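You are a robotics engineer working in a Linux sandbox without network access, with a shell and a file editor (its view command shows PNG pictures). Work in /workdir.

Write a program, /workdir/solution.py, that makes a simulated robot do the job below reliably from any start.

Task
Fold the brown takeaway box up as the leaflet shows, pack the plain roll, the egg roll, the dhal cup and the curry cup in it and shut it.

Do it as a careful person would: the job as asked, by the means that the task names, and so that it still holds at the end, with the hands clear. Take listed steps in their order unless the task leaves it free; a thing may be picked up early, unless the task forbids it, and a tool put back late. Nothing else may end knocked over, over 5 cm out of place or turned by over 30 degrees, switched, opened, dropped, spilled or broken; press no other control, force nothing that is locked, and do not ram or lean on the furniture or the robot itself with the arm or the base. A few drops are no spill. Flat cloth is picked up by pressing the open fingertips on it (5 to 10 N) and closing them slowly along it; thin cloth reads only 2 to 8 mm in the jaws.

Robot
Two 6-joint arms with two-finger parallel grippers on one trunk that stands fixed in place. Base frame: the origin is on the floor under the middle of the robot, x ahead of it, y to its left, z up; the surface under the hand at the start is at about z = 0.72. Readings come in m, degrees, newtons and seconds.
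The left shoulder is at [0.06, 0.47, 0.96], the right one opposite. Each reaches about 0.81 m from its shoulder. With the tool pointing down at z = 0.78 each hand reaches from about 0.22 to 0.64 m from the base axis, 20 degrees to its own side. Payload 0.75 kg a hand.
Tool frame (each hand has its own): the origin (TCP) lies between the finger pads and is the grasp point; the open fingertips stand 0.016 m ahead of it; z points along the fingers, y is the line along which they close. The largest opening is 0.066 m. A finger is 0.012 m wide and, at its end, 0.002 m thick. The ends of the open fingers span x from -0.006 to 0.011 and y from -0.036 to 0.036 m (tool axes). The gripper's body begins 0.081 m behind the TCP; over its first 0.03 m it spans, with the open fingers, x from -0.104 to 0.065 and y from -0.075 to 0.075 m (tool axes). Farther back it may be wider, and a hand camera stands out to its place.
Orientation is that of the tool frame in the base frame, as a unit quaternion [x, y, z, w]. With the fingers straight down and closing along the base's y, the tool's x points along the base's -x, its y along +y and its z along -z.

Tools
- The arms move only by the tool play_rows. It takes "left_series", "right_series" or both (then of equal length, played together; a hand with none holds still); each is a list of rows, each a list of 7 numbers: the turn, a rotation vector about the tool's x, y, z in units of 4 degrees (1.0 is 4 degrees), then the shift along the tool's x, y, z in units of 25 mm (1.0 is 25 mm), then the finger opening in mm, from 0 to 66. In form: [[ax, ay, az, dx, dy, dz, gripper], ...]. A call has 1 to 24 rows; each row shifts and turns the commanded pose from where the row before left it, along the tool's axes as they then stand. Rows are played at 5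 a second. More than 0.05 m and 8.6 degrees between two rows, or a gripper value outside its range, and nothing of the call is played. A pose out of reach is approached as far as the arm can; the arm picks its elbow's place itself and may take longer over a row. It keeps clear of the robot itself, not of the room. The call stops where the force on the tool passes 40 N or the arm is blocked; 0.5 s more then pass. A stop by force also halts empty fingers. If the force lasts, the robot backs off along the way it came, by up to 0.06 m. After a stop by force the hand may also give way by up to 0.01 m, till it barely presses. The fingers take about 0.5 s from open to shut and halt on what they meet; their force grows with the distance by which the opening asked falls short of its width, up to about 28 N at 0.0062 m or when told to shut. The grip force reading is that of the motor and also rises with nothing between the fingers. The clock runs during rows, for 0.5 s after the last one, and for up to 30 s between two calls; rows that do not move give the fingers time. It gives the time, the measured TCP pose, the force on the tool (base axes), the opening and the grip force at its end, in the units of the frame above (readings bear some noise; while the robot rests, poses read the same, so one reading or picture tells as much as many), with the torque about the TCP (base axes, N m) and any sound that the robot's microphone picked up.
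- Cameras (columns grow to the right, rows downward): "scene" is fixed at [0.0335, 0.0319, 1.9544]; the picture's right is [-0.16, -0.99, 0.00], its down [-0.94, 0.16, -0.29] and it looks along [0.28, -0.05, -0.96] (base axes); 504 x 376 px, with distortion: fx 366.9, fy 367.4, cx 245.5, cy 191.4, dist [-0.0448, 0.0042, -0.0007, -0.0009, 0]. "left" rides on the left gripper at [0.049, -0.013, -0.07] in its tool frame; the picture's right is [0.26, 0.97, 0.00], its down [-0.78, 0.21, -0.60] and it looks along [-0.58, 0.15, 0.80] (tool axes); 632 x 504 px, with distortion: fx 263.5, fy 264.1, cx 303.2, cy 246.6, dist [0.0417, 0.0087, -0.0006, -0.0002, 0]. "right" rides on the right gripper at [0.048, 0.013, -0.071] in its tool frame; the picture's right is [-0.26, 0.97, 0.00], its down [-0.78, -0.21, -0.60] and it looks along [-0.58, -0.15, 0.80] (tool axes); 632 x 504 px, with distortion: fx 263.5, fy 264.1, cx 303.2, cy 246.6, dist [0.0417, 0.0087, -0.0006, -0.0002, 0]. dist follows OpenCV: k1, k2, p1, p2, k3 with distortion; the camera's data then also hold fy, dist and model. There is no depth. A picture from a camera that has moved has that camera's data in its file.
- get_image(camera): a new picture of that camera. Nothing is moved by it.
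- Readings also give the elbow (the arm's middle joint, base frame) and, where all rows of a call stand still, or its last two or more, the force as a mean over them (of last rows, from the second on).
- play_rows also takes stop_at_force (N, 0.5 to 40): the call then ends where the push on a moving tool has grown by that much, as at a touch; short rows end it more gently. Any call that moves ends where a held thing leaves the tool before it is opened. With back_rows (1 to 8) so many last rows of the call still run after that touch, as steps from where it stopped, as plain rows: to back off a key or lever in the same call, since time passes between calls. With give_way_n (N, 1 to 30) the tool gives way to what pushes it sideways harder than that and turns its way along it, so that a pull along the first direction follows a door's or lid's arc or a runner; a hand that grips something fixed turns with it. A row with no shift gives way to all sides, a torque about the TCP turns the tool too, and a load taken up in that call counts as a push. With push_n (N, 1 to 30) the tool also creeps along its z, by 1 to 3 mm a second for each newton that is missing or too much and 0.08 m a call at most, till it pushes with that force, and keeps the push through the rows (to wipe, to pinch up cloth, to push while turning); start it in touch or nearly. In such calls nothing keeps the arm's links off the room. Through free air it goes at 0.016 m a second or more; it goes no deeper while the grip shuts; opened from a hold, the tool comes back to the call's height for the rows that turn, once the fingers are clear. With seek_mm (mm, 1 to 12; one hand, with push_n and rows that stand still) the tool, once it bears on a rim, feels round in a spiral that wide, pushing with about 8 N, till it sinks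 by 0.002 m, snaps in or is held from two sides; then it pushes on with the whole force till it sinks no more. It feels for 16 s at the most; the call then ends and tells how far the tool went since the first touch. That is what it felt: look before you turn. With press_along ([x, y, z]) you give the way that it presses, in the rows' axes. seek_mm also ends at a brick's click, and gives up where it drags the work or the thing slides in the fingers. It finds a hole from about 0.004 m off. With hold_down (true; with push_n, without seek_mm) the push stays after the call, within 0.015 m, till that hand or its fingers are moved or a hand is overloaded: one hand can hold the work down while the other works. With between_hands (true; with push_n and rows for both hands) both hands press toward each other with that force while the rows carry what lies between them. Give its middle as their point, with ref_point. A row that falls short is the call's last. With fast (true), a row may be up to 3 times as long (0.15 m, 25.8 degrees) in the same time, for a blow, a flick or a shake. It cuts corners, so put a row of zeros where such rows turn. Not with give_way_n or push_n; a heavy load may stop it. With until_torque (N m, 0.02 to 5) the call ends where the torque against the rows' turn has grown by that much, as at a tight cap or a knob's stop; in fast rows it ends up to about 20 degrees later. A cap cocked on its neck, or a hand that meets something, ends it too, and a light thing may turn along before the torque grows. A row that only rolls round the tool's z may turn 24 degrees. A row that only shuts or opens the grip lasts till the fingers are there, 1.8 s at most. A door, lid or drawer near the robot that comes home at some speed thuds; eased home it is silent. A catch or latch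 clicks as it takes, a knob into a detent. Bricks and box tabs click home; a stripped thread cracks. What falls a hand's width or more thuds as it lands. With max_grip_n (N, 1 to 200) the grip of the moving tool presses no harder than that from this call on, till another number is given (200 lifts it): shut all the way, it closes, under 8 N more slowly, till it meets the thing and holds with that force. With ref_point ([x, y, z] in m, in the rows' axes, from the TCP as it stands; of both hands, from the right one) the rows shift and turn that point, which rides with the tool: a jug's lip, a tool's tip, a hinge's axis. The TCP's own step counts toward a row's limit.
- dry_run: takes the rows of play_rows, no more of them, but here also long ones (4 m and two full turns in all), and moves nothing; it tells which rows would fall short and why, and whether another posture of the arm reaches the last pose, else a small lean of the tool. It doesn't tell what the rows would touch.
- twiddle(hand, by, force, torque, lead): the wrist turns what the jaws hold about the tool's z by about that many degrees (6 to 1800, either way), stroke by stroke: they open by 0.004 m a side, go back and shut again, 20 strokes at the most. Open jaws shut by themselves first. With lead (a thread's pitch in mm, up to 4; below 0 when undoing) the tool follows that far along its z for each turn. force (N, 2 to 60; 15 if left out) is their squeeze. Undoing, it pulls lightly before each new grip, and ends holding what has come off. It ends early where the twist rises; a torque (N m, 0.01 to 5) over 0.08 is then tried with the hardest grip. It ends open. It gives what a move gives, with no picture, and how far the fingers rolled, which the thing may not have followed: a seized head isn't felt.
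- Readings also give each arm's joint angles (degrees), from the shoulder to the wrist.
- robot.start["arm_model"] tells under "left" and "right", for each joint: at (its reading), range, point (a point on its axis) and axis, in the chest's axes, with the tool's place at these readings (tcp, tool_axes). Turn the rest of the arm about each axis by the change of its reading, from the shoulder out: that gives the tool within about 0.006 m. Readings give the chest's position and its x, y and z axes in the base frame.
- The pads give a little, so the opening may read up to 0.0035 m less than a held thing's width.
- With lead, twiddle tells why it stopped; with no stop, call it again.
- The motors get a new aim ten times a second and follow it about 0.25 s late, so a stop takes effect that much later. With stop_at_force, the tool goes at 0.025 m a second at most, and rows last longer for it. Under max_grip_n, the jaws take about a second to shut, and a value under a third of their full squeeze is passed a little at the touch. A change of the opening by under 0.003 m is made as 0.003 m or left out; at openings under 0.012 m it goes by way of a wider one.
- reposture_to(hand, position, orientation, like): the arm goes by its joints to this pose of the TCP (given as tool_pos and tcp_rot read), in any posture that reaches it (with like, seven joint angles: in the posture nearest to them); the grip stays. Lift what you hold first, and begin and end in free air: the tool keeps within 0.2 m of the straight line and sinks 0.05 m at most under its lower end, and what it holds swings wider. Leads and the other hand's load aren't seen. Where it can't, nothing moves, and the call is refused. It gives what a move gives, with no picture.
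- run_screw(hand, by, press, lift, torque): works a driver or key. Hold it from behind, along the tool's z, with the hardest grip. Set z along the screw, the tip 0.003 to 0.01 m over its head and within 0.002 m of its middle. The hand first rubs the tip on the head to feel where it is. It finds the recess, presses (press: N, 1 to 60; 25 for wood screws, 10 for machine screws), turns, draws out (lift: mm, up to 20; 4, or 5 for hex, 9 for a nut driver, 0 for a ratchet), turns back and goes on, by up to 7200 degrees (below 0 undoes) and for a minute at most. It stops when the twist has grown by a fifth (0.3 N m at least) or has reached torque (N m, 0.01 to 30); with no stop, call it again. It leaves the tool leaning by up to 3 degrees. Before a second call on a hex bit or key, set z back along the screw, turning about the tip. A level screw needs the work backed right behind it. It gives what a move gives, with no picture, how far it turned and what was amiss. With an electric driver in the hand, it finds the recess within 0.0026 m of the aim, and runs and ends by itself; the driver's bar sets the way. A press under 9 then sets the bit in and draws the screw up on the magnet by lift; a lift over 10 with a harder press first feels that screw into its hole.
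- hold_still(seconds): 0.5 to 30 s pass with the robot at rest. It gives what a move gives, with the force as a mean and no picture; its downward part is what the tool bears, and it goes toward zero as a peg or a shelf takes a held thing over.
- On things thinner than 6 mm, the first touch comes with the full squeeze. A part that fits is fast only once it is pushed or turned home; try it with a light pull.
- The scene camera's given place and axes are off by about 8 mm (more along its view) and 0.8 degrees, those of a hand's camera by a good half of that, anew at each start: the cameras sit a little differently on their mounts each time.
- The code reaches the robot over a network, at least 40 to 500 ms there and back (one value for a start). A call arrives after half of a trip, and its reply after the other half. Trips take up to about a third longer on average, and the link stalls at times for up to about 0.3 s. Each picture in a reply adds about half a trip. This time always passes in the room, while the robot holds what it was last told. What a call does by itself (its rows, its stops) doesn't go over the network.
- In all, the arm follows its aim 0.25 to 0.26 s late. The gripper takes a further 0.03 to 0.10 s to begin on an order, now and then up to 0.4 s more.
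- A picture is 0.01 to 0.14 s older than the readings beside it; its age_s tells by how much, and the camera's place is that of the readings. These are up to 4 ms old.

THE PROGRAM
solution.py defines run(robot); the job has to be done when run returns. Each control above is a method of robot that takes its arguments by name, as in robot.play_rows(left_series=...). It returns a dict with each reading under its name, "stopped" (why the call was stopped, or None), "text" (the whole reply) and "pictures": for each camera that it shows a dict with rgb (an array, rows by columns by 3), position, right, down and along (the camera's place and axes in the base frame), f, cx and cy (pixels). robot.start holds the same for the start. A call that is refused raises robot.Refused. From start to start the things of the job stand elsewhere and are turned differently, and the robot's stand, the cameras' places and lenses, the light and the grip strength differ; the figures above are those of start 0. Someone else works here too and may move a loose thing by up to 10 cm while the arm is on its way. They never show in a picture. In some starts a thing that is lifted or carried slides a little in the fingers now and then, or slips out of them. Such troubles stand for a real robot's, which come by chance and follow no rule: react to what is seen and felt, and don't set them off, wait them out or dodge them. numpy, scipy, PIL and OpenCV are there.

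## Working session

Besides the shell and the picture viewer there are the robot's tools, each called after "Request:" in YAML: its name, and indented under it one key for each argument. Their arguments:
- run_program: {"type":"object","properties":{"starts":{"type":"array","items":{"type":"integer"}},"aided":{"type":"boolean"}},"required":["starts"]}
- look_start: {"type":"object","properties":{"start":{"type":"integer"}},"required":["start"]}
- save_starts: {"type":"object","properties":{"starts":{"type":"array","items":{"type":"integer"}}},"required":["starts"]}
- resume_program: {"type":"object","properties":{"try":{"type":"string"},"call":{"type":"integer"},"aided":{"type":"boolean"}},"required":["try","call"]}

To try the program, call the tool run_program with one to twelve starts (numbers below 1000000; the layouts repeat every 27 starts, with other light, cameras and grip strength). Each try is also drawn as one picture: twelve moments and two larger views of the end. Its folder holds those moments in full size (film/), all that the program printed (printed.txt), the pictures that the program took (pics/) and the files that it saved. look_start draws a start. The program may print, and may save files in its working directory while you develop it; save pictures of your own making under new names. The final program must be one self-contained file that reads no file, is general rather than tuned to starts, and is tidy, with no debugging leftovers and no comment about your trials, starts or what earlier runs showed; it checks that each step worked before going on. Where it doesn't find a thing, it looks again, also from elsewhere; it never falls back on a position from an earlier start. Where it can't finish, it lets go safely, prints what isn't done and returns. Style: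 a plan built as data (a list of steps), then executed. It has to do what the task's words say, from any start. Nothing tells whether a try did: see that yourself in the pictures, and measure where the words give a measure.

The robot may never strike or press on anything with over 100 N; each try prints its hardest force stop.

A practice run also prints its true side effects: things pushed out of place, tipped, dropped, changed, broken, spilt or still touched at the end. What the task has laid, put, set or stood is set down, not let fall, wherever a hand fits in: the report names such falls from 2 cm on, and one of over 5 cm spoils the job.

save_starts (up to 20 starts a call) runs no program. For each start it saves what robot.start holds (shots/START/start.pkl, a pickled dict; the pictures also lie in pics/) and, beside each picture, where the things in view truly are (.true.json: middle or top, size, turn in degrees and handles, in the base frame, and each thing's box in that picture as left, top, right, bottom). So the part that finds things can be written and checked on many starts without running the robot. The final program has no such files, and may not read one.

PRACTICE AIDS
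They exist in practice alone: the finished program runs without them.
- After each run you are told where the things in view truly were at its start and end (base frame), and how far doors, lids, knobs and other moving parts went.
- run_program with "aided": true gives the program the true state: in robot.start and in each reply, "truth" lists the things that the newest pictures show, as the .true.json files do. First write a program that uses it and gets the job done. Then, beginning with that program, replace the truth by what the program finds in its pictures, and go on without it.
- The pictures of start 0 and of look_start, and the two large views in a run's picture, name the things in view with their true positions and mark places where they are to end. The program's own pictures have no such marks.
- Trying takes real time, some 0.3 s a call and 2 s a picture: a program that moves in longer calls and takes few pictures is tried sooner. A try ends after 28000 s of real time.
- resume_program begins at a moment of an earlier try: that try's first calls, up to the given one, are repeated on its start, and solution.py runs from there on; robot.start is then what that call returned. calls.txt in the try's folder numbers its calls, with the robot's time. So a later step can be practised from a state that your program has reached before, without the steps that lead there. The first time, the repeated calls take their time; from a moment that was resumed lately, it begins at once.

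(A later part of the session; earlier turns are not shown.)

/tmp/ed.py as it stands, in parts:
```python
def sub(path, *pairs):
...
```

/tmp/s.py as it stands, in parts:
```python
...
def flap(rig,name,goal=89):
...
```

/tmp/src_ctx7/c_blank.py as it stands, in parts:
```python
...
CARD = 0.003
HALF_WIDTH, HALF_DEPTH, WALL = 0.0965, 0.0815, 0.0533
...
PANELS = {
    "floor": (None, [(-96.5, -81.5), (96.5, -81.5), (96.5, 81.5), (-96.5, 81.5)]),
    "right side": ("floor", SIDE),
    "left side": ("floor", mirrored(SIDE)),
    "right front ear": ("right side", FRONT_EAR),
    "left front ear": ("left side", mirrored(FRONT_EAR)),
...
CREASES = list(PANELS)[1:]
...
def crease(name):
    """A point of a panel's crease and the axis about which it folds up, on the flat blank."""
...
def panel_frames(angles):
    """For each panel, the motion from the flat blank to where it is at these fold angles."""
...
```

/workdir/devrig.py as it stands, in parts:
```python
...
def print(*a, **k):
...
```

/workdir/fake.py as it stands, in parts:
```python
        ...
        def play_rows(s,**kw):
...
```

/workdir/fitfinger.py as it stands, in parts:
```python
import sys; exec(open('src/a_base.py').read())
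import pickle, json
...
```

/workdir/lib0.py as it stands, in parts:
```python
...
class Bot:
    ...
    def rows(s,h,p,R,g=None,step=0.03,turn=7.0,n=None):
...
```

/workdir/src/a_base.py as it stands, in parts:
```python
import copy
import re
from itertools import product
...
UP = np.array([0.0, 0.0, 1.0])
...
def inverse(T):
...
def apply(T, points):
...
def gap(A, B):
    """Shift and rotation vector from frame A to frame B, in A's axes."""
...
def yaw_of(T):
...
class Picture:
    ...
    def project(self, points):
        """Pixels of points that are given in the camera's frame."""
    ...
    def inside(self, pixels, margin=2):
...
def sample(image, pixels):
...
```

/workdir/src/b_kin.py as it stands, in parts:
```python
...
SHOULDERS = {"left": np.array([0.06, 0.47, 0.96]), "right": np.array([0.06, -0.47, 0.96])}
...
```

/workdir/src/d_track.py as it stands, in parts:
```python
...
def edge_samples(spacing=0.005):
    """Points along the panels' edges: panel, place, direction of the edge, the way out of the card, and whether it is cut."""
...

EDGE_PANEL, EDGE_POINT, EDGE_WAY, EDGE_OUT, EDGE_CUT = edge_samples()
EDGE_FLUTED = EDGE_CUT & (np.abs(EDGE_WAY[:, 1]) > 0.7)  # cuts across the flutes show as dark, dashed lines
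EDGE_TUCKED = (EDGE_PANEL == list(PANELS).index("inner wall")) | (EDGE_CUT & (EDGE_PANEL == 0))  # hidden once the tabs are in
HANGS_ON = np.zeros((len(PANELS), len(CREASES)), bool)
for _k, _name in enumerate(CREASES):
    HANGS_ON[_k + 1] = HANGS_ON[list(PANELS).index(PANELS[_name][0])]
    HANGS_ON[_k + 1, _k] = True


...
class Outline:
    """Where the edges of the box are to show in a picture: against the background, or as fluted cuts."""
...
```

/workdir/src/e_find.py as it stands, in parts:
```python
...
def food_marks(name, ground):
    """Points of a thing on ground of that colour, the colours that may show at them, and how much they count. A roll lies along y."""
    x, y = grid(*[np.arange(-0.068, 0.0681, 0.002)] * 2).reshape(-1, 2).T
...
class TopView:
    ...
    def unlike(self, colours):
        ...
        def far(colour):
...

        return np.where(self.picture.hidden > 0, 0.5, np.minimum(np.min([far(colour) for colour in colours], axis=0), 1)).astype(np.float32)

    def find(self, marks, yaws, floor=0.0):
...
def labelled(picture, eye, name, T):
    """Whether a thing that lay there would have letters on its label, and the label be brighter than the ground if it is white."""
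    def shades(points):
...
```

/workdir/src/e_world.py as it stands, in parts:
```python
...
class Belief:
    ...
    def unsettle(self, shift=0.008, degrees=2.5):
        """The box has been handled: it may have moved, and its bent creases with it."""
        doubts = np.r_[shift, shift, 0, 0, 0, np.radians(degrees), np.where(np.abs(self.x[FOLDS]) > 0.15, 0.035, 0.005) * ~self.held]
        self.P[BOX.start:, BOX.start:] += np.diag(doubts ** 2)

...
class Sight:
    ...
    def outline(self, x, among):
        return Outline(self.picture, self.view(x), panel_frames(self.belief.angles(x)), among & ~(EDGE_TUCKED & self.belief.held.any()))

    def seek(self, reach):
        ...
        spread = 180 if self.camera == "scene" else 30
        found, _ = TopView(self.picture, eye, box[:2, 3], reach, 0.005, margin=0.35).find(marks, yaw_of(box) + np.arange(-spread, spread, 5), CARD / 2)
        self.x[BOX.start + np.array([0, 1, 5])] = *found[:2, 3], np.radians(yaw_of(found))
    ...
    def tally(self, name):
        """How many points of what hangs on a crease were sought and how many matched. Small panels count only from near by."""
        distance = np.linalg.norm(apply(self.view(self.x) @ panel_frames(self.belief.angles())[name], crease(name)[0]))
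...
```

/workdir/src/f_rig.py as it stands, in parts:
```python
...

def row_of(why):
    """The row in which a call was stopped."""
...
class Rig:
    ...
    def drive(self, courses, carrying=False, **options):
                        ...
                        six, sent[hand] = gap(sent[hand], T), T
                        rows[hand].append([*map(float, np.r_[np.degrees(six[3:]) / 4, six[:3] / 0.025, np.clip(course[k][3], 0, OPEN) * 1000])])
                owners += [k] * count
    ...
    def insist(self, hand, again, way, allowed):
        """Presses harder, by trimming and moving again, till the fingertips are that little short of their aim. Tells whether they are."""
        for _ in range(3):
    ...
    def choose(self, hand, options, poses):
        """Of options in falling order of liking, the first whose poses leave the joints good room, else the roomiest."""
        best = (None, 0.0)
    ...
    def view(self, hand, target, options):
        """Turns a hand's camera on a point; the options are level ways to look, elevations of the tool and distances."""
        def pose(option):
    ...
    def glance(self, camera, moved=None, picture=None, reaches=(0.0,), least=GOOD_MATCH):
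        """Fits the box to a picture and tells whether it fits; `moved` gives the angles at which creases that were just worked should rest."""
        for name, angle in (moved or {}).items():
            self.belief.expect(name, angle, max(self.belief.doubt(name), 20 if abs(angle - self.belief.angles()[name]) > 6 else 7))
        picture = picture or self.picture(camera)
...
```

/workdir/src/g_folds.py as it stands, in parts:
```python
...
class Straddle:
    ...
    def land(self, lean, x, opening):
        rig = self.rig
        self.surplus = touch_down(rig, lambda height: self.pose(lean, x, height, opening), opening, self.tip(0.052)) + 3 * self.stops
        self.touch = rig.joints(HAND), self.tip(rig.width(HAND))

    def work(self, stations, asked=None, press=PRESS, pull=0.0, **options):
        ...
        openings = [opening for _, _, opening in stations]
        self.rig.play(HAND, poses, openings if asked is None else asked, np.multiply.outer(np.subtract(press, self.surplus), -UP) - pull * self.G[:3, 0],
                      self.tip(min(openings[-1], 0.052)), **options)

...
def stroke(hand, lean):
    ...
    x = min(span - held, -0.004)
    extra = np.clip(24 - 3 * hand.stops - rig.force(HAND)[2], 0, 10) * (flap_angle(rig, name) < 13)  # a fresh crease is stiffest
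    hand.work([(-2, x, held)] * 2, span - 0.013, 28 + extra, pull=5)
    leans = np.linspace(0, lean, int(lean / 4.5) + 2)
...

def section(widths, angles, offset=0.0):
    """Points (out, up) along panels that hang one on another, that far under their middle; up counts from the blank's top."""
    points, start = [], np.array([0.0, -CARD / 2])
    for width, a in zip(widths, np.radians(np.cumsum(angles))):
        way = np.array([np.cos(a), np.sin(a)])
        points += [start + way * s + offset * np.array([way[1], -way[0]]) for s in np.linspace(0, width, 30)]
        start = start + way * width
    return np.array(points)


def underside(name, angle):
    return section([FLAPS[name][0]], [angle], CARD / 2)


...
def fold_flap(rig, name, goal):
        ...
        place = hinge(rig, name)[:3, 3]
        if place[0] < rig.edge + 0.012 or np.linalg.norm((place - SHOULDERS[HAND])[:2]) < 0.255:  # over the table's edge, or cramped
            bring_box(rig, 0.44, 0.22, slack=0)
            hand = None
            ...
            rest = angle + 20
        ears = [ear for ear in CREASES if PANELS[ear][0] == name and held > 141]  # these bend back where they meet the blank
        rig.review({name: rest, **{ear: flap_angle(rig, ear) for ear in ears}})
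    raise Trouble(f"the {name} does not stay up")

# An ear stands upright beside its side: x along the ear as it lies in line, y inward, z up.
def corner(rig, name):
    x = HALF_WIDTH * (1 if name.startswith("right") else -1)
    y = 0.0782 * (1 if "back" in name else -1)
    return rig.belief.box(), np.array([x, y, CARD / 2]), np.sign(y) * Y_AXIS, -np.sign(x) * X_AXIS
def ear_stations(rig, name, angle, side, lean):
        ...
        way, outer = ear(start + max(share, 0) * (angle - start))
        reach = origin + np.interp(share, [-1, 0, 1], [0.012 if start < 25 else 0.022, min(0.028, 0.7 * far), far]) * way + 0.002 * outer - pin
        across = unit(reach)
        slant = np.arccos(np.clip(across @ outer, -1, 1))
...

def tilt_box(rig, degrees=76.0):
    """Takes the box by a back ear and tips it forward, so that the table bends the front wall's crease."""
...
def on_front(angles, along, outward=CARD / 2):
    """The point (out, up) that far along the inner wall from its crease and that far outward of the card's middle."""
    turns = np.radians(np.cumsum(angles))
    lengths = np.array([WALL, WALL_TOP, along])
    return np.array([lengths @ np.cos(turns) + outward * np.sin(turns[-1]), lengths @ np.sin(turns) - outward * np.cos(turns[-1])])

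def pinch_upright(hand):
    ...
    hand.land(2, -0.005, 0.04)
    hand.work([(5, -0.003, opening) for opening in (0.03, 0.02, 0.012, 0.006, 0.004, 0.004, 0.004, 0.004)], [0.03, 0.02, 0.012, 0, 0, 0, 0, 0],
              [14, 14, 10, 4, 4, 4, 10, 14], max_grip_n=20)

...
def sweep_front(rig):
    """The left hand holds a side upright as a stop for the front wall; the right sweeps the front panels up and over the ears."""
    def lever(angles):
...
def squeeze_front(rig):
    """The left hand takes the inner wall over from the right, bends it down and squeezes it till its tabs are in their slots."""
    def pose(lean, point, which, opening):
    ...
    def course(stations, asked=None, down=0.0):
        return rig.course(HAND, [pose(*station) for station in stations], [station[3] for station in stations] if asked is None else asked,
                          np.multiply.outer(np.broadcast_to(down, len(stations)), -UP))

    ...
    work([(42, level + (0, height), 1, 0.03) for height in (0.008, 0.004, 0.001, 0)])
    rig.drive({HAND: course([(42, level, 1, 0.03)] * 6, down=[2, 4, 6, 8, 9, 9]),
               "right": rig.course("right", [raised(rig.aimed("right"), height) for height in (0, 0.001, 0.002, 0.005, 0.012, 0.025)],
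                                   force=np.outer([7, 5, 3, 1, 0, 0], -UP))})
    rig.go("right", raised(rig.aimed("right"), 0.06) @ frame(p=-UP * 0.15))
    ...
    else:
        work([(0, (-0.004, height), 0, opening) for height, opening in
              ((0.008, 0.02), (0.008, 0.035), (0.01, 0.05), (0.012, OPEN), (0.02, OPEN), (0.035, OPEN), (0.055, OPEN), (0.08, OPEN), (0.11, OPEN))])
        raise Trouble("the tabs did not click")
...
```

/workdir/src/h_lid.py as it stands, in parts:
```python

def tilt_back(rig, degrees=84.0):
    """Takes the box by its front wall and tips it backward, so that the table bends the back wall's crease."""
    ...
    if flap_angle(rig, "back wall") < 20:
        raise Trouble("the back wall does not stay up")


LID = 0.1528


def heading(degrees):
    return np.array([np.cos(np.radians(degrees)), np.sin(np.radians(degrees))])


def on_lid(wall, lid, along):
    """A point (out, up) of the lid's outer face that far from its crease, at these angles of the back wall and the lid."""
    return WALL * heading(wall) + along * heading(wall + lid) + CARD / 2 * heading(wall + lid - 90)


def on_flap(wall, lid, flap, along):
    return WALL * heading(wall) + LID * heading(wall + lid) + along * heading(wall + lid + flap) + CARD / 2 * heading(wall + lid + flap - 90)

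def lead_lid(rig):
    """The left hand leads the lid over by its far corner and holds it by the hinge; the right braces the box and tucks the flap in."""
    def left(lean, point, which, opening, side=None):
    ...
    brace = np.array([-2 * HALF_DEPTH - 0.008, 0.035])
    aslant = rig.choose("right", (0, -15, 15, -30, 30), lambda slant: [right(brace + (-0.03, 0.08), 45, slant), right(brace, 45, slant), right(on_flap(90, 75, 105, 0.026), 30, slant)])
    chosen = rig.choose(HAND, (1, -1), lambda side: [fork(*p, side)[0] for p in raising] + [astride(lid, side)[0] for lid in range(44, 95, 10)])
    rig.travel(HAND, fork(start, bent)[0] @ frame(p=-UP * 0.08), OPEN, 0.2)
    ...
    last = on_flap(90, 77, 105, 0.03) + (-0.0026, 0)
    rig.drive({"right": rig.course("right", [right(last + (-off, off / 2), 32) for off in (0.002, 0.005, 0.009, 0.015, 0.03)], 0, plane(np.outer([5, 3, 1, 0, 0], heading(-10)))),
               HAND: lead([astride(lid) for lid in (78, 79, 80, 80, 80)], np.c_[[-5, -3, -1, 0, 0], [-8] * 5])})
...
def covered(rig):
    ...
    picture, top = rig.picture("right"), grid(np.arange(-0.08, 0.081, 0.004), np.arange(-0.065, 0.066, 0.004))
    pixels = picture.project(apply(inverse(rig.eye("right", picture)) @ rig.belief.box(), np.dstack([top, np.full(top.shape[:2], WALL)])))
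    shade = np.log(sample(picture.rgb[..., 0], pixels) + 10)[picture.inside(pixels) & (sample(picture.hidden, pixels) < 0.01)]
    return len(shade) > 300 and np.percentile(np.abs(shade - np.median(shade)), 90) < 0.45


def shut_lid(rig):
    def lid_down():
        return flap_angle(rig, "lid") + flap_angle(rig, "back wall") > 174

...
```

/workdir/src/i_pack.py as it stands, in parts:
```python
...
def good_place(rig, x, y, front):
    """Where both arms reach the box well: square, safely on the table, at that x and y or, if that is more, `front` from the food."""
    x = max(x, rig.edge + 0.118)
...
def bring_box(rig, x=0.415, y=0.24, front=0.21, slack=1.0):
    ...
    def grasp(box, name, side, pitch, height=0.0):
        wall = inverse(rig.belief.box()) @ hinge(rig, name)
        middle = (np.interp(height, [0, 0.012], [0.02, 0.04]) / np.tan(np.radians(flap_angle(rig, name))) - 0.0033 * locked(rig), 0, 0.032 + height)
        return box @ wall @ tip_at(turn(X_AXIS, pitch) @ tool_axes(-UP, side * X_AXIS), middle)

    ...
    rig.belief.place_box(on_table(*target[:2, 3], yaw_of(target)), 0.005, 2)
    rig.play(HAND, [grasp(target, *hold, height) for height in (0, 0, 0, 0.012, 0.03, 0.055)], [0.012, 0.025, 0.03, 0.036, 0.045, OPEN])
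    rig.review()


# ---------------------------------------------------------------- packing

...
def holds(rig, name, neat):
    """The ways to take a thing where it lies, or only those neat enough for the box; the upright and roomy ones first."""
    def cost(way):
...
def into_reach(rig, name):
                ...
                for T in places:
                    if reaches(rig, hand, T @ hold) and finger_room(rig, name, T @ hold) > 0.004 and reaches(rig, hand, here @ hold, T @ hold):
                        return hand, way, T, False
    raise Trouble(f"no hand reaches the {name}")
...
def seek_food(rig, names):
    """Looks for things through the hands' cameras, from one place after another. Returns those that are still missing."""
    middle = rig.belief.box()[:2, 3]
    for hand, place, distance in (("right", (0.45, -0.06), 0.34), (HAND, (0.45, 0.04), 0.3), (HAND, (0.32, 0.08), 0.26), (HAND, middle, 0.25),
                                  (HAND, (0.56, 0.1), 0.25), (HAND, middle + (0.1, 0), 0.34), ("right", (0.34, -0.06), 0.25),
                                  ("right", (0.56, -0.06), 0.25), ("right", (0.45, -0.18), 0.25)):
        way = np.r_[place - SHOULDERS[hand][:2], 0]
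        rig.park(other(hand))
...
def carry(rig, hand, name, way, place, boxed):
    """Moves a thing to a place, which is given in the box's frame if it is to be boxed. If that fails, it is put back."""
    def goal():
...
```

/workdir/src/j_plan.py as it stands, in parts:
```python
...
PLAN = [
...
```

```bash
cd /workdir && cp -r src old/src79b && cat > a_.py <<'E'
from ed import sub
sub('src/a_base.py','''import copy
''','''"""Folds the takeaway box from its flat blank, packs the two rolls and the two cups in it and shuts it.

A model of the blank is fitted to the cameras' pictures. The fit gives the box's place, the angle of each crease and
how far each arm's readings are off. Card springs back, so a crease is bent past its angle, held, let go and looked
at until it rests where it should. The steps are listed in PLAN, at the end.
"""

import copy
''')
sub('src/e_find.py',
'''"""Points of a thing on ground of that colour, the colours that may show at them, and how much they count. A roll lies along y."""''',
'''"""Points of a thing on ground of that colour, the colours they may show, and their weight. A roll lies along y."""''',
'''"""Whether a thing that lay there would have letters on its label, and the label be brighter than the ground if it is white."""''',
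'''"""Whether letters show where a thing's label would be, and a white label is brighter than the ground."""''',
'''        return np.where(self.picture.hidden > 0, 0.5, np.minimum(np.min([far(colour) for colour in colours], axis=0), 1)).astype(np.float32)''',
'''        nearest = np.min([far(colour) for colour in colours], axis=0)
        return np.where(self.picture.hidden > 0, 0.5, np.minimum(nearest, 1)).astype(np.float32)''')
sub('src/d_track.py',
'''EDGE_TUCKED = (EDGE_PANEL == list(PANELS).index("inner wall")) | (EDGE_CUT & (EDGE_PANEL == 0))  # hidden once the tabs are in''',
'''EDGE_TUCKED = (EDGE_PANEL == list(PANELS).index("inner wall")) | (EDGE_CUT & (EDGE_PANEL == 0))  # hidden once locked''',
'''HANGS_ON = np.zeros((len(PANELS), len(CREASES)), bool)
for _k, _name in enumerate(CREASES):
    HANGS_ON[_k + 1] = HANGS_ON[list(PANELS).index(PANELS[_name][0])]
    HANGS_ON[_k + 1, _k] = True
''','''HANGS_ON = np.array([[hangs_on(panel, name) for name in CREASES] for panel in PANELS])
''',
'''EDGE_PANEL, EDGE_POINT, EDGE_WAY, EDGE_OUT, EDGE_CUT = edge_samples()''','''def hangs_on(panel, name):
    """Whether a panel moves with a crease."""
    return panel is not None and (panel == name or hangs_on(PANELS[panel][0], name))


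EDGE_PANEL, EDGE_POINT, EDGE_WAY, EDGE_OUT, EDGE_CUT = edge_samples()''')
sub('src/e_world.py',
'''        doubts = np.r_[shift, shift, 0, 0, 0, np.radians(degrees), np.where(np.abs(self.x[FOLDS]) > 0.15, 0.035, 0.005) * ~self.held]
        self.P[BOX.start:, BOX.start:] += np.diag(doubts ** 2)''',
'''        creases = np.where(np.abs(self.x[FOLDS]) > 0.15, 0.035, 0.005) * ~self.held
        self.P[BOX.start:, BOX.start:] += np.diag(np.r_[shift, shift, 0, 0, 0, np.radians(degrees), creases] ** 2)''',
'''        return Outline(self.picture, self.view(x), panel_frames(self.belief.angles(x)), among & ~(EDGE_TUCKED & self.belief.held.any()))''',
'''        tucked = EDGE_TUCKED & self.belief.held.any()
        return Outline(self.picture, self.view(x), panel_frames(self.belief.angles(x)), among & ~tucked)''',
'''        found, _ = TopView(self.picture, eye, box[:2, 3], reach, 0.005, margin=0.35).find(marks, yaw_of(box) + np.arange(-spread, spread, 5), CARD / 2)''',
'''        view = TopView(self.picture, eye, box[:2, 3], reach, 0.005, margin=0.35)
        found, _ = view.find(marks, yaw_of(box) + np.arange(-spread, spread, 5), CARD / 2)''',
'''"""How many points of what hangs on a crease were sought and how many matched. Small panels count only from near by."""''',
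'''"""How many points of what hangs on a crease were sought and matched. Small panels count only from near by."""''')
sub('src/f_rig.py',
'''                        rows[hand].append([*map(float, np.r_[np.degrees(six[3:]) / 4, six[:3] / 0.025, np.clip(course[k][3], 0, OPEN) * 1000])])''',
'''                        rows[hand].append(row(six, course[k][3]))''',
'''def row_of(why):''','''def row(six, opening):
    """A step and an opening in the units of play_rows."""
    return np.r_[np.degrees(six[3:]) / 4, six[:3] / 0.025, np.clip(opening, 0, OPEN) * 1000].tolist()


def stopped_row(why):''',
'''row_of(why)''','''stopped_row(why)''',
'''"""Presses harder, by trimming and moving again, till the fingertips are that little short of their aim. Tells whether they are."""''',
'''"""Presses harder till the fingertips are that little short of their aim along a way. Tells whether they are."""''',
'''"""Fits the box to a picture and tells whether it fits; `moved` gives the angles at which creases that were just worked should rest."""''',
'''"""Fits the box to a picture and tells whether it fits; `moved` gives where worked creases should rest."""''',
'''            self.belief.expect(name, angle, max(self.belief.doubt(name), 20 if abs(angle - self.belief.angles()[name]) > 6 else 7))''',
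'''            doubt = 20 if abs(angle - self.belief.angles()[name]) > 6 else 7
            self.belief.expect(name, angle, max(self.belief.doubt(name), doubt))''',
'''"""Turns a hand's camera on a point; the options are level ways to look, elevations of the tool and distances."""''',
'''"""Turns a hand's camera on a point; an option is a level way to look, the tool's elevation and a distance."""''',
'''"""Of options in falling order of liking, the first whose poses leave the joints good room, else the roomiest."""''',
'''"""The first of the options whose poses leave the joints good room, else the roomiest."""''')
sub('src/g_folds.py',
'''        self.surplus = touch_down(rig, lambda height: self.pose(lean, x, height, opening), opening, self.tip(0.052)) + 3 * self.stops
''','''        surplus = touch_down(rig, lambda height: self.pose(lean, x, height, opening), opening, self.tip(0.052))
        self.surplus = surplus + 3 * self.stops
''',
'''        self.rig.play(HAND, poses, openings if asked is None else asked, np.multiply.outer(np.subtract(press, self.surplus), -UP) - pull * self.G[:3, 0],
                      self.tip(min(openings[-1], 0.052)), **options)''',
'''        force = np.multiply.outer(np.subtract(press, self.surplus), -UP) - pull * self.G[:3, 0]
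        at = self.tip(min(openings[-1], 0.052))
        self.rig.play(HAND, poses, openings if asked is None else asked, force, at, **options)''',
'''        if place[0] < rig.edge + 0.012 or np.linalg.norm((place - SHOULDERS[HAND])[:2]) < 0.255:  # over the table's edge, or cramped
''','''        overhangs, cramped = place[0] < rig.edge + 0.012, np.linalg.norm((place - SHOULDERS[HAND])[:2]) < 0.255
        if overhangs or cramped:
''',
'''        reach = origin + np.interp(share, [-1, 0, 1], [0.012 if start < 25 else 0.022, min(0.028, 0.7 * far), far]) * way + 0.002 * outer - pin
''','''        out = np.interp(share, [-1, 0, 1], [0.012 if start < 25 else 0.022, min(0.028, 0.7 * far), far])
        reach = origin + out * way + 0.002 * outer - pin
''',
'''    extra = np.clip(24 - 3 * hand.stops - rig.force(HAND)[2], 0, 10) * (flap_angle(rig, name) < 13)  # a fresh crease is stiffest
''','''    fresh = flap_angle(rig, name) < 13  # a fresh crease is stiffest
    extra = np.clip(24 - 3 * hand.stops - rig.force(HAND)[2], 0, 10) * fresh
''',
'''        ears = [ear for ear in CREASES if PANELS[ear][0] == name and held > 141]  # these bend back where they meet the blank
''','''        ears = [ear for ear in CREASES if PANELS[ear][0] == name and held > 141]  # these bend back on the blank
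''',
'''    hand.work([(5, -0.003, opening) for opening in (0.03, 0.02, 0.012, 0.006, 0.004, 0.004, 0.004, 0.004)], [0.03, 0.02, 0.012, 0, 0, 0, 0, 0],
              [14, 14, 10, 4, 4, 4, 10, 14], max_grip_n=20)''',
'''    stations = [(5, -0.003, opening) for opening in (0.03, 0.02, 0.012, 0.006, 0.004, 0.004, 0.004, 0.004)]
    hand.work(stations, [0.03, 0.02, 0.012] + [0] * 5, [14, 14, 10, 4, 4, 4, 10, 14], max_grip_n=20)''',
'''        return rig.course(HAND, [pose(*station) for station in stations], [station[3] for station in stations] if asked is None else asked,
                          np.multiply.outer(np.broadcast_to(down, len(stations)), -UP))''',
'''        openings = [station[3] for station in stations] if asked is None else asked
        force = np.multiply.outer(np.broadcast_to(down, len(stations)), -UP)
        return rig.course(HAND, [pose(*station) for station in stations], openings, force)''',
'''    rig.drive({HAND: course([(42, level, 1, 0.03)] * 6, down=[2, 4, 6, 8, 9, 9]),
               "right": rig.course("right", [raised(rig.aimed("right"), height) for height in (0, 0.001, 0.002, 0.005, 0.012, 0.025)],
                                   force=np.outer([7, 5, 3, 1, 0, 0], -UP))})''',
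'''    rising = [raised(rig.aimed("right"), height) for height in (0, 0.001, 0.002, 0.005, 0.012, 0.025)]
    rig.drive({HAND: course([(42, level, 1, 0.03)] * 6, down=[2, 4, 6, 8, 9, 9]),
               "right": rig.course("right", rising, force=np.outer([7, 5, 3, 1, 0, 0], -UP))})''',
'''        work([(0, (-0.004, height), 0, opening) for height, opening in
              ((0.008, 0.02), (0.008, 0.035), (0.01, 0.05), (0.012, OPEN), (0.02, OPEN), (0.035, OPEN), (0.055, OPEN), (0.08, OPEN), (0.11, OPEN))])''',
'''        heights, openings = (0.008, 0.008, 0.01, 0.012, 0.02, 0.035, 0.055, 0.08, 0.11), [0.02, 0.035, 0.05] + [OPEN] * 6
        work([(0, (-0.004, height), 0, opening) for height, opening in zip(heights, openings)])''',
'''"""The left hand holds a side upright as a stop for the front wall; the right sweeps the front panels up and over the ears."""''',
'''"""The left hand holds a side upright as a stop; the right sweeps the front panels up and over the ears."""''',
'''"""The left hand takes the inner wall over from the right, bends it down and squeezes it till its tabs are in their slots."""''',
'''"""The left hand takes the inner wall over from the right, bends it down and squeezes its tabs into their slots."""''',
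'''"""Points (out, up) along panels that hang one on another, that far under their middle; up counts from the blank's top."""''',
'''"""The same."""''',
'''def section(widths, angles, offset=0.0):
    """The same."""
    points, start = [], np.array([0.0, -CARD / 2])
    for width, a in zip(widths, np.radians(np.cumsum(angles))):
        way = np.array([np.cos(a), np.sin(a)])
        points += [start + way * s + offset * np.array([way[1], -way[0]]) for s in np.linspace(0, width, 30)]
        start = start + way * width
    return np.array(points)


def underside(name, angle):
    return section([FLAPS[name][0]], [angle], CARD / 2)
''','''def heading(degrees):
    return np.array([np.cos(np.radians(degrees)), np.sin(np.radians(degrees))])


def underside(name, angle):
    """Points (out, up) along a flap's underside; up counts from the blank's top."""
    return np.outer(np.linspace(0, FLAPS[name][0], 30), heading(angle)) + CARD / 2 * (heading(angle - 90) - (0, 1))
''',
'''    return np.array([lengths @ np.cos(turns) + outward * np.sin(turns[-1]), lengths @ np.sin(turns) - outward * np.cos(turns[-1])])''',
'''    return heading(turns) @ (WALL, WALL_TOP, along) + outward * heading(turns[-1] - 90)''',
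'''    turns = np.radians(np.cumsum(angles))
    lengths = np.array([WALL, WALL_TOP, along])
''','''    turns = np.cumsum(angles)
''',
'''# An ear stands upright beside its side: x along the ear as it lies in line, y inward, z up.
def corner(rig, name):
''','''def corner(rig, name):
    """The box's frame and, in it, the foot of an ear's crease, the way the unfolded ear points and the way inward."""
''',
'''def tilt_box(rig, degrees=76.0):''','''# ---------------------------------------------------------------- the front wall

def tilt_box(rig, degrees=76.0):''')
sub('src/h_lid.py',
'''def heading(degrees):
    return np.array([np.cos(np.radians(degrees)), np.sin(np.radians(degrees))])


''','',
'''def tilt_back(rig, degrees=84.0):''','''# ---------------------------------------------------------------- the back wall and the lid

LID = 0.1528


def tilt_back(rig, degrees=84.0):''',
'''        raise Trouble("the back wall does not stay up")


LID = 0.1528
''','''        raise Trouble("the back wall does not stay up")
''',
'''"""A point (out, up) of the lid's outer face that far from its crease, at these angles of the back wall and the lid."""''',
'''"""A point (out, up) of the lid's outer face that far from its crease, at these fold angles."""''',
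'''    return WALL * heading(wall) + LID * heading(wall + lid) + along * heading(wall + lid + flap) + CARD / 2 * heading(wall + lid + flap - 90)''',
'''    """The same for the lid's flap."""
    turns = np.cumsum([wall, lid, flap])
    return heading(turns) @ (WALL, LID, along) + CARD / 2 * heading(turns[-1] - 90)''',
'''"""The left hand leads the lid over by its far corner and holds it by the hinge; the right braces the box and tucks the flap in."""''',
'''"""The left hand leads the lid over and holds it by the hinge; the right braces the box and tucks the flap in."""''',
'''    aslant = rig.choose("right", (0, -15, 15, -30, 30), lambda slant: [right(brace + (-0.03, 0.08), 45, slant), right(brace, 45, slant), right(on_flap(90, 75, 105, 0.026), 30, slant)])
''','''    calls = (brace + (-0.03, 0.08), 45), (brace, 45), (on_flap(90, 75, 105, 0.026), 30)
    aslant = rig.choose("right", (0, -15, 15, -30, 30), lambda slant: [right(*call, slant) for call in calls])
''',
'''    rig.drive({"right": rig.course("right", [right(last + (-off, off / 2), 32) for off in (0.002, 0.005, 0.009, 0.015, 0.03)], 0, plane(np.outer([5, 3, 1, 0, 0], heading(-10)))),''',
'''    away = [right(last + (-off, off / 2), 32) for off in (0.002, 0.005, 0.009, 0.015, 0.03)]
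    rig.drive({"right": rig.course("right", away, 0, plane(np.outer([5, 3, 1, 0, 0], heading(-10)))),''',
'''    pixels = picture.project(apply(inverse(rig.eye("right", picture)) @ rig.belief.box(), np.dstack([top, np.full(top.shape[:2], WALL)])))
    shade = np.log(sample(picture.rgb[..., 0], pixels) + 10)[picture.inside(pixels) & (sample(picture.hidden, pixels) < 0.01)]
''','''    view = inverse(rig.eye("right", picture)) @ rig.belief.box()
    pixels = picture.project(apply(view, np.dstack([top, np.full(top.shape[:2], WALL)])))
    shown = picture.inside(pixels) & (sample(picture.hidden, pixels) < 0.01)
    shade = np.log(sample(picture.rgb[..., 0], pixels) + 10)[shown]
''',
'''def shut_lid(rig):
''','''def shut_lid(rig):
    """Shuts the lid and looks whether it stays shut with the hands clear."""
''')
sub('src/i_pack.py',
'''"""Where both arms reach the box well: square, safely on the table, at that x and y or, if that is more, `front` from the food."""''',
'''"""A square place for the box at that x and y, but safely on the table and at least `front` from the food."""''',
'''        middle = (np.interp(height, [0, 0.012], [0.02, 0.04]) / np.tan(np.radians(flap_angle(rig, name))) - 0.0033 * locked(rig), 0, 0.032 + height)
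''','''        out = np.interp(height, [0, 0.012], [0.02, 0.04]) / np.tan(np.radians(flap_angle(rig, name)))
        middle = (out - 0.0033 * locked(rig), 0, 0.032 + height)
''',
'''0.045, OPEN])
    rig.review()
''','''0.045, OPEN])
    rig.review()
    if np.abs(gap(target, rig.belief.box())[[0, 1, 5]] / (0.03, 0.03, 0.2)).max() > 1:
        raise Trouble("the box has not come along")
''',
'''                    if reaches(rig, hand, T @ hold) and finger_room(rig, name, T @ hold) > 0.004 and reaches(rig, hand, here @ hold, T @ hold):
''','''                    roomy = reaches(rig, hand, T @ hold) and finger_room(rig, name, T @ hold) > 0.004
                    if roomy and reaches(rig, hand, here @ hold, T @ hold):
''',
'''    for hand, place, distance in (("right", (0.45, -0.06), 0.34), (HAND, (0.45, 0.04), 0.3), (HAND, (0.32, 0.08), 0.26), (HAND, middle, 0.25),
                                  (HAND, (0.56, 0.1), 0.25), (HAND, middle + (0.1, 0), 0.34), ("right", (0.34, -0.06), 0.25),
                                  ("right", (0.56, -0.06), 0.25), ("right", (0.45, -0.18), 0.25)):
''','''    views = [("right", (0.45, -0.06), 0.34), (HAND, (0.45, 0.04), 0.3), (HAND, (0.32, 0.08), 0.26),
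             (HAND, middle, 0.25), (HAND, (0.56, 0.1), 0.25), (HAND, middle + (0.1, 0), 0.34),
             ("right", (0.34, -0.06), 0.25), ("right", (0.56, -0.06), 0.25), ("right", (0.45, -0.18), 0.25)]
    for hand, place, distance in views:
''',
'''"""Looks for things through the hands' cameras, from one place after another. Returns those that are still missing."""''',
'''"""Looks for things through the hands' cameras, from one place after another. Returns those still missing."""''',
'''"""The ways to take a thing where it lies, or only those neat enough for the box; the upright and roomy ones first."""''',
'''"""The ways to take a thing, or only those neat enough for the box; the upright and roomy ones first."""''',
'''"""Moves a thing to a place, which is given in the box's frame if it is to be boxed. If that fails, it is put back."""''',
'''"""Moves a thing to a place, given in the box's frame if it is to be boxed. If that fails, it is put back."""''')
E
python3 a_.py && cat > wrap.py <<'E'
"""Wraps long lines of src/*.py inside brackets; the syntax tree stays the same."""
import tokenize,io,ast,glob
LIM=120
def wrap_once(s,skip):
    lines=s.split('\n'); stack=[]; cands={}
    toks=list(tokenize.generate_tokens(io.StringIO(s).readline))
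    for a,t in zip([None]+toks,toks):
        r,c=t.start
        if stack and a and a.end[0]==r and t.type!=tokenize.COMMENT and t.string not in ')]}':
            w={'for':0,'if':0.2,'and':0.4,'or':0.4,'+':0.6,'-':0.7,'@':0.8,'&':0.6,'else':0.3}.get(t.string)
            if w is not None and c==a.end[1]+1 and a.string not in(',','lambda',':','='): cands.setdefault(r,[]).append((len(stack)+w,c,stack[-1]))
            elif a.string==',' and not stack[-1][2]: cands.setdefault(r,[]).append((len(stack)+0.1,c,stack[-1]))
        if t.type==tokenize.OP and t.string in '([{': stack.append([r,c,False])
        elif t.type==tokenize.OP and t.string in ')]}': stack.pop()
        elif stack and t.string in('for','lambda'): stack[-1]=[*stack[-1][:2],True]
        elif stack and t.string in('in',':'): stack[-1]=[*stack[-1][:2],False]
    for r,l in enumerate(lines,1):
        if len(l)>LIM and l not in skip:
            ok=[(d,-c,c,b[1]+1) for d,c,b in cands.get(r,[]) if c<=LIM+1 and b[1]+1+len(l)-c<=LIM and c>b[1]+8]
            if not ok: skip.add(l); continue
            best=min(o[0] for o in ok); ok=[o for o in ok if o[0]==best]
            _,_,c,ind=min(ok,key=lambda o:(len(l)-o[2]<22,o[1]))
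            lines[r-1:r]=[l[:c].rstrip(),' '*ind+l[c:]]
            return '\n'.join(lines)
for f in sorted(glob.glob('/workdir/src/*.py')):
    s0=s=open(f).read(); skip=set()
    while (n:=wrap_once(s,skip)): s=n
    assert ast.dump(ast.parse(s))==ast.dump(ast.parse(s0)); open(f,'w').write(s)
    for l in skip: print(f[13:],len(l),l)
E
python3 wrap.py
```

```text
d_track.py 126     """Points along the panels' edges: panel, place, direction of the edge, the way out of the card, and whether it is cut."""
```

```bash
cd /workdir && ls && cat mk.py && wc -l src/* && awk 'length>120{print FILENAME": "FNR": "length}' src/*.py
```

```text
a_.py
an1.pkl
an1.py
an2.py
an3.py
an4.py
an5.py
an6.py
b2.sh
bench.py
bench2.py
bm.py
bm.sh
bot0.py
bot1.py
dbg.py
dev.py
devrig.py
ed.py
evs.py
f2.sh
fake.py
fb.py
fb2.py
fb3.py
fitfinger.py
flap0.py
last.sh
lib0.py
mk.py
montage.py
mounts.pkl
ms.py
old
ov.py
pics
pics.py
r_state.py
res.py
runs
shots
sm.py
solution.py
src
start0
t1.py
t10.py
t11.py
t12.py
t13.py
t14.py
t15.py
t16.py
t17.py
t18.py
t19.py
t2.py
t20.py
t3.py
t4.py
t5.py
t6.py
t7.py
t8.py
t9.py
tb.py
trk0.py
tt.py
v
wrap.py
"""mk.py [dev] [NAME=VALUE ...] [run:call] [extra.py] -> solution.py"""
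import glob,sys,pickle
def source():
    return ''.join(open(f).read() for f in sorted(glob.glob('/workdir/src/[a-y]_*.py')))
if __name__=='__main__':
    s=source()
    if sys.argv[1:]:
        s+=open('/workdir/devrig.py').read()
        for a in sys.argv[1:]:
            if '=' in a: s+=a+'\n'
            elif ':' in a:
                r,n=a.split(':'); r,_,st=r.partition('/'); d=sorted(glob.glob(f'/workdir/runs/{int(r):03d}_start{st or chr(42)}'))[0]; log=pickle.load(open(d+'/log.pkl','rb')); n=int(n)
                s+='RESUME=%r\nRESUME_AT=%d\nFIRST=%d\n'%(log[n-1]['state'],n,(log[n] if n<len(log) else log[n-1])['step']); print(d,s[-9:])
            elif a.endswith('.py'): s+=open(a).read()
    open('/workdir/solution.py','w').write(s)
   144 src/a_base.py
    68 src/b_kin.py
    56 src/c_blank.py
   157 src/d_track.py
   160 src/e_find.py
   214 src/e_world.py
   277 src/f_rig.py
   538 src/g_folds.py
   188 src/h_lid.py
   284 src/i_pack.py
   115 src/j_plan.py
  2201 total
src/d_track.py: 76: 126
```

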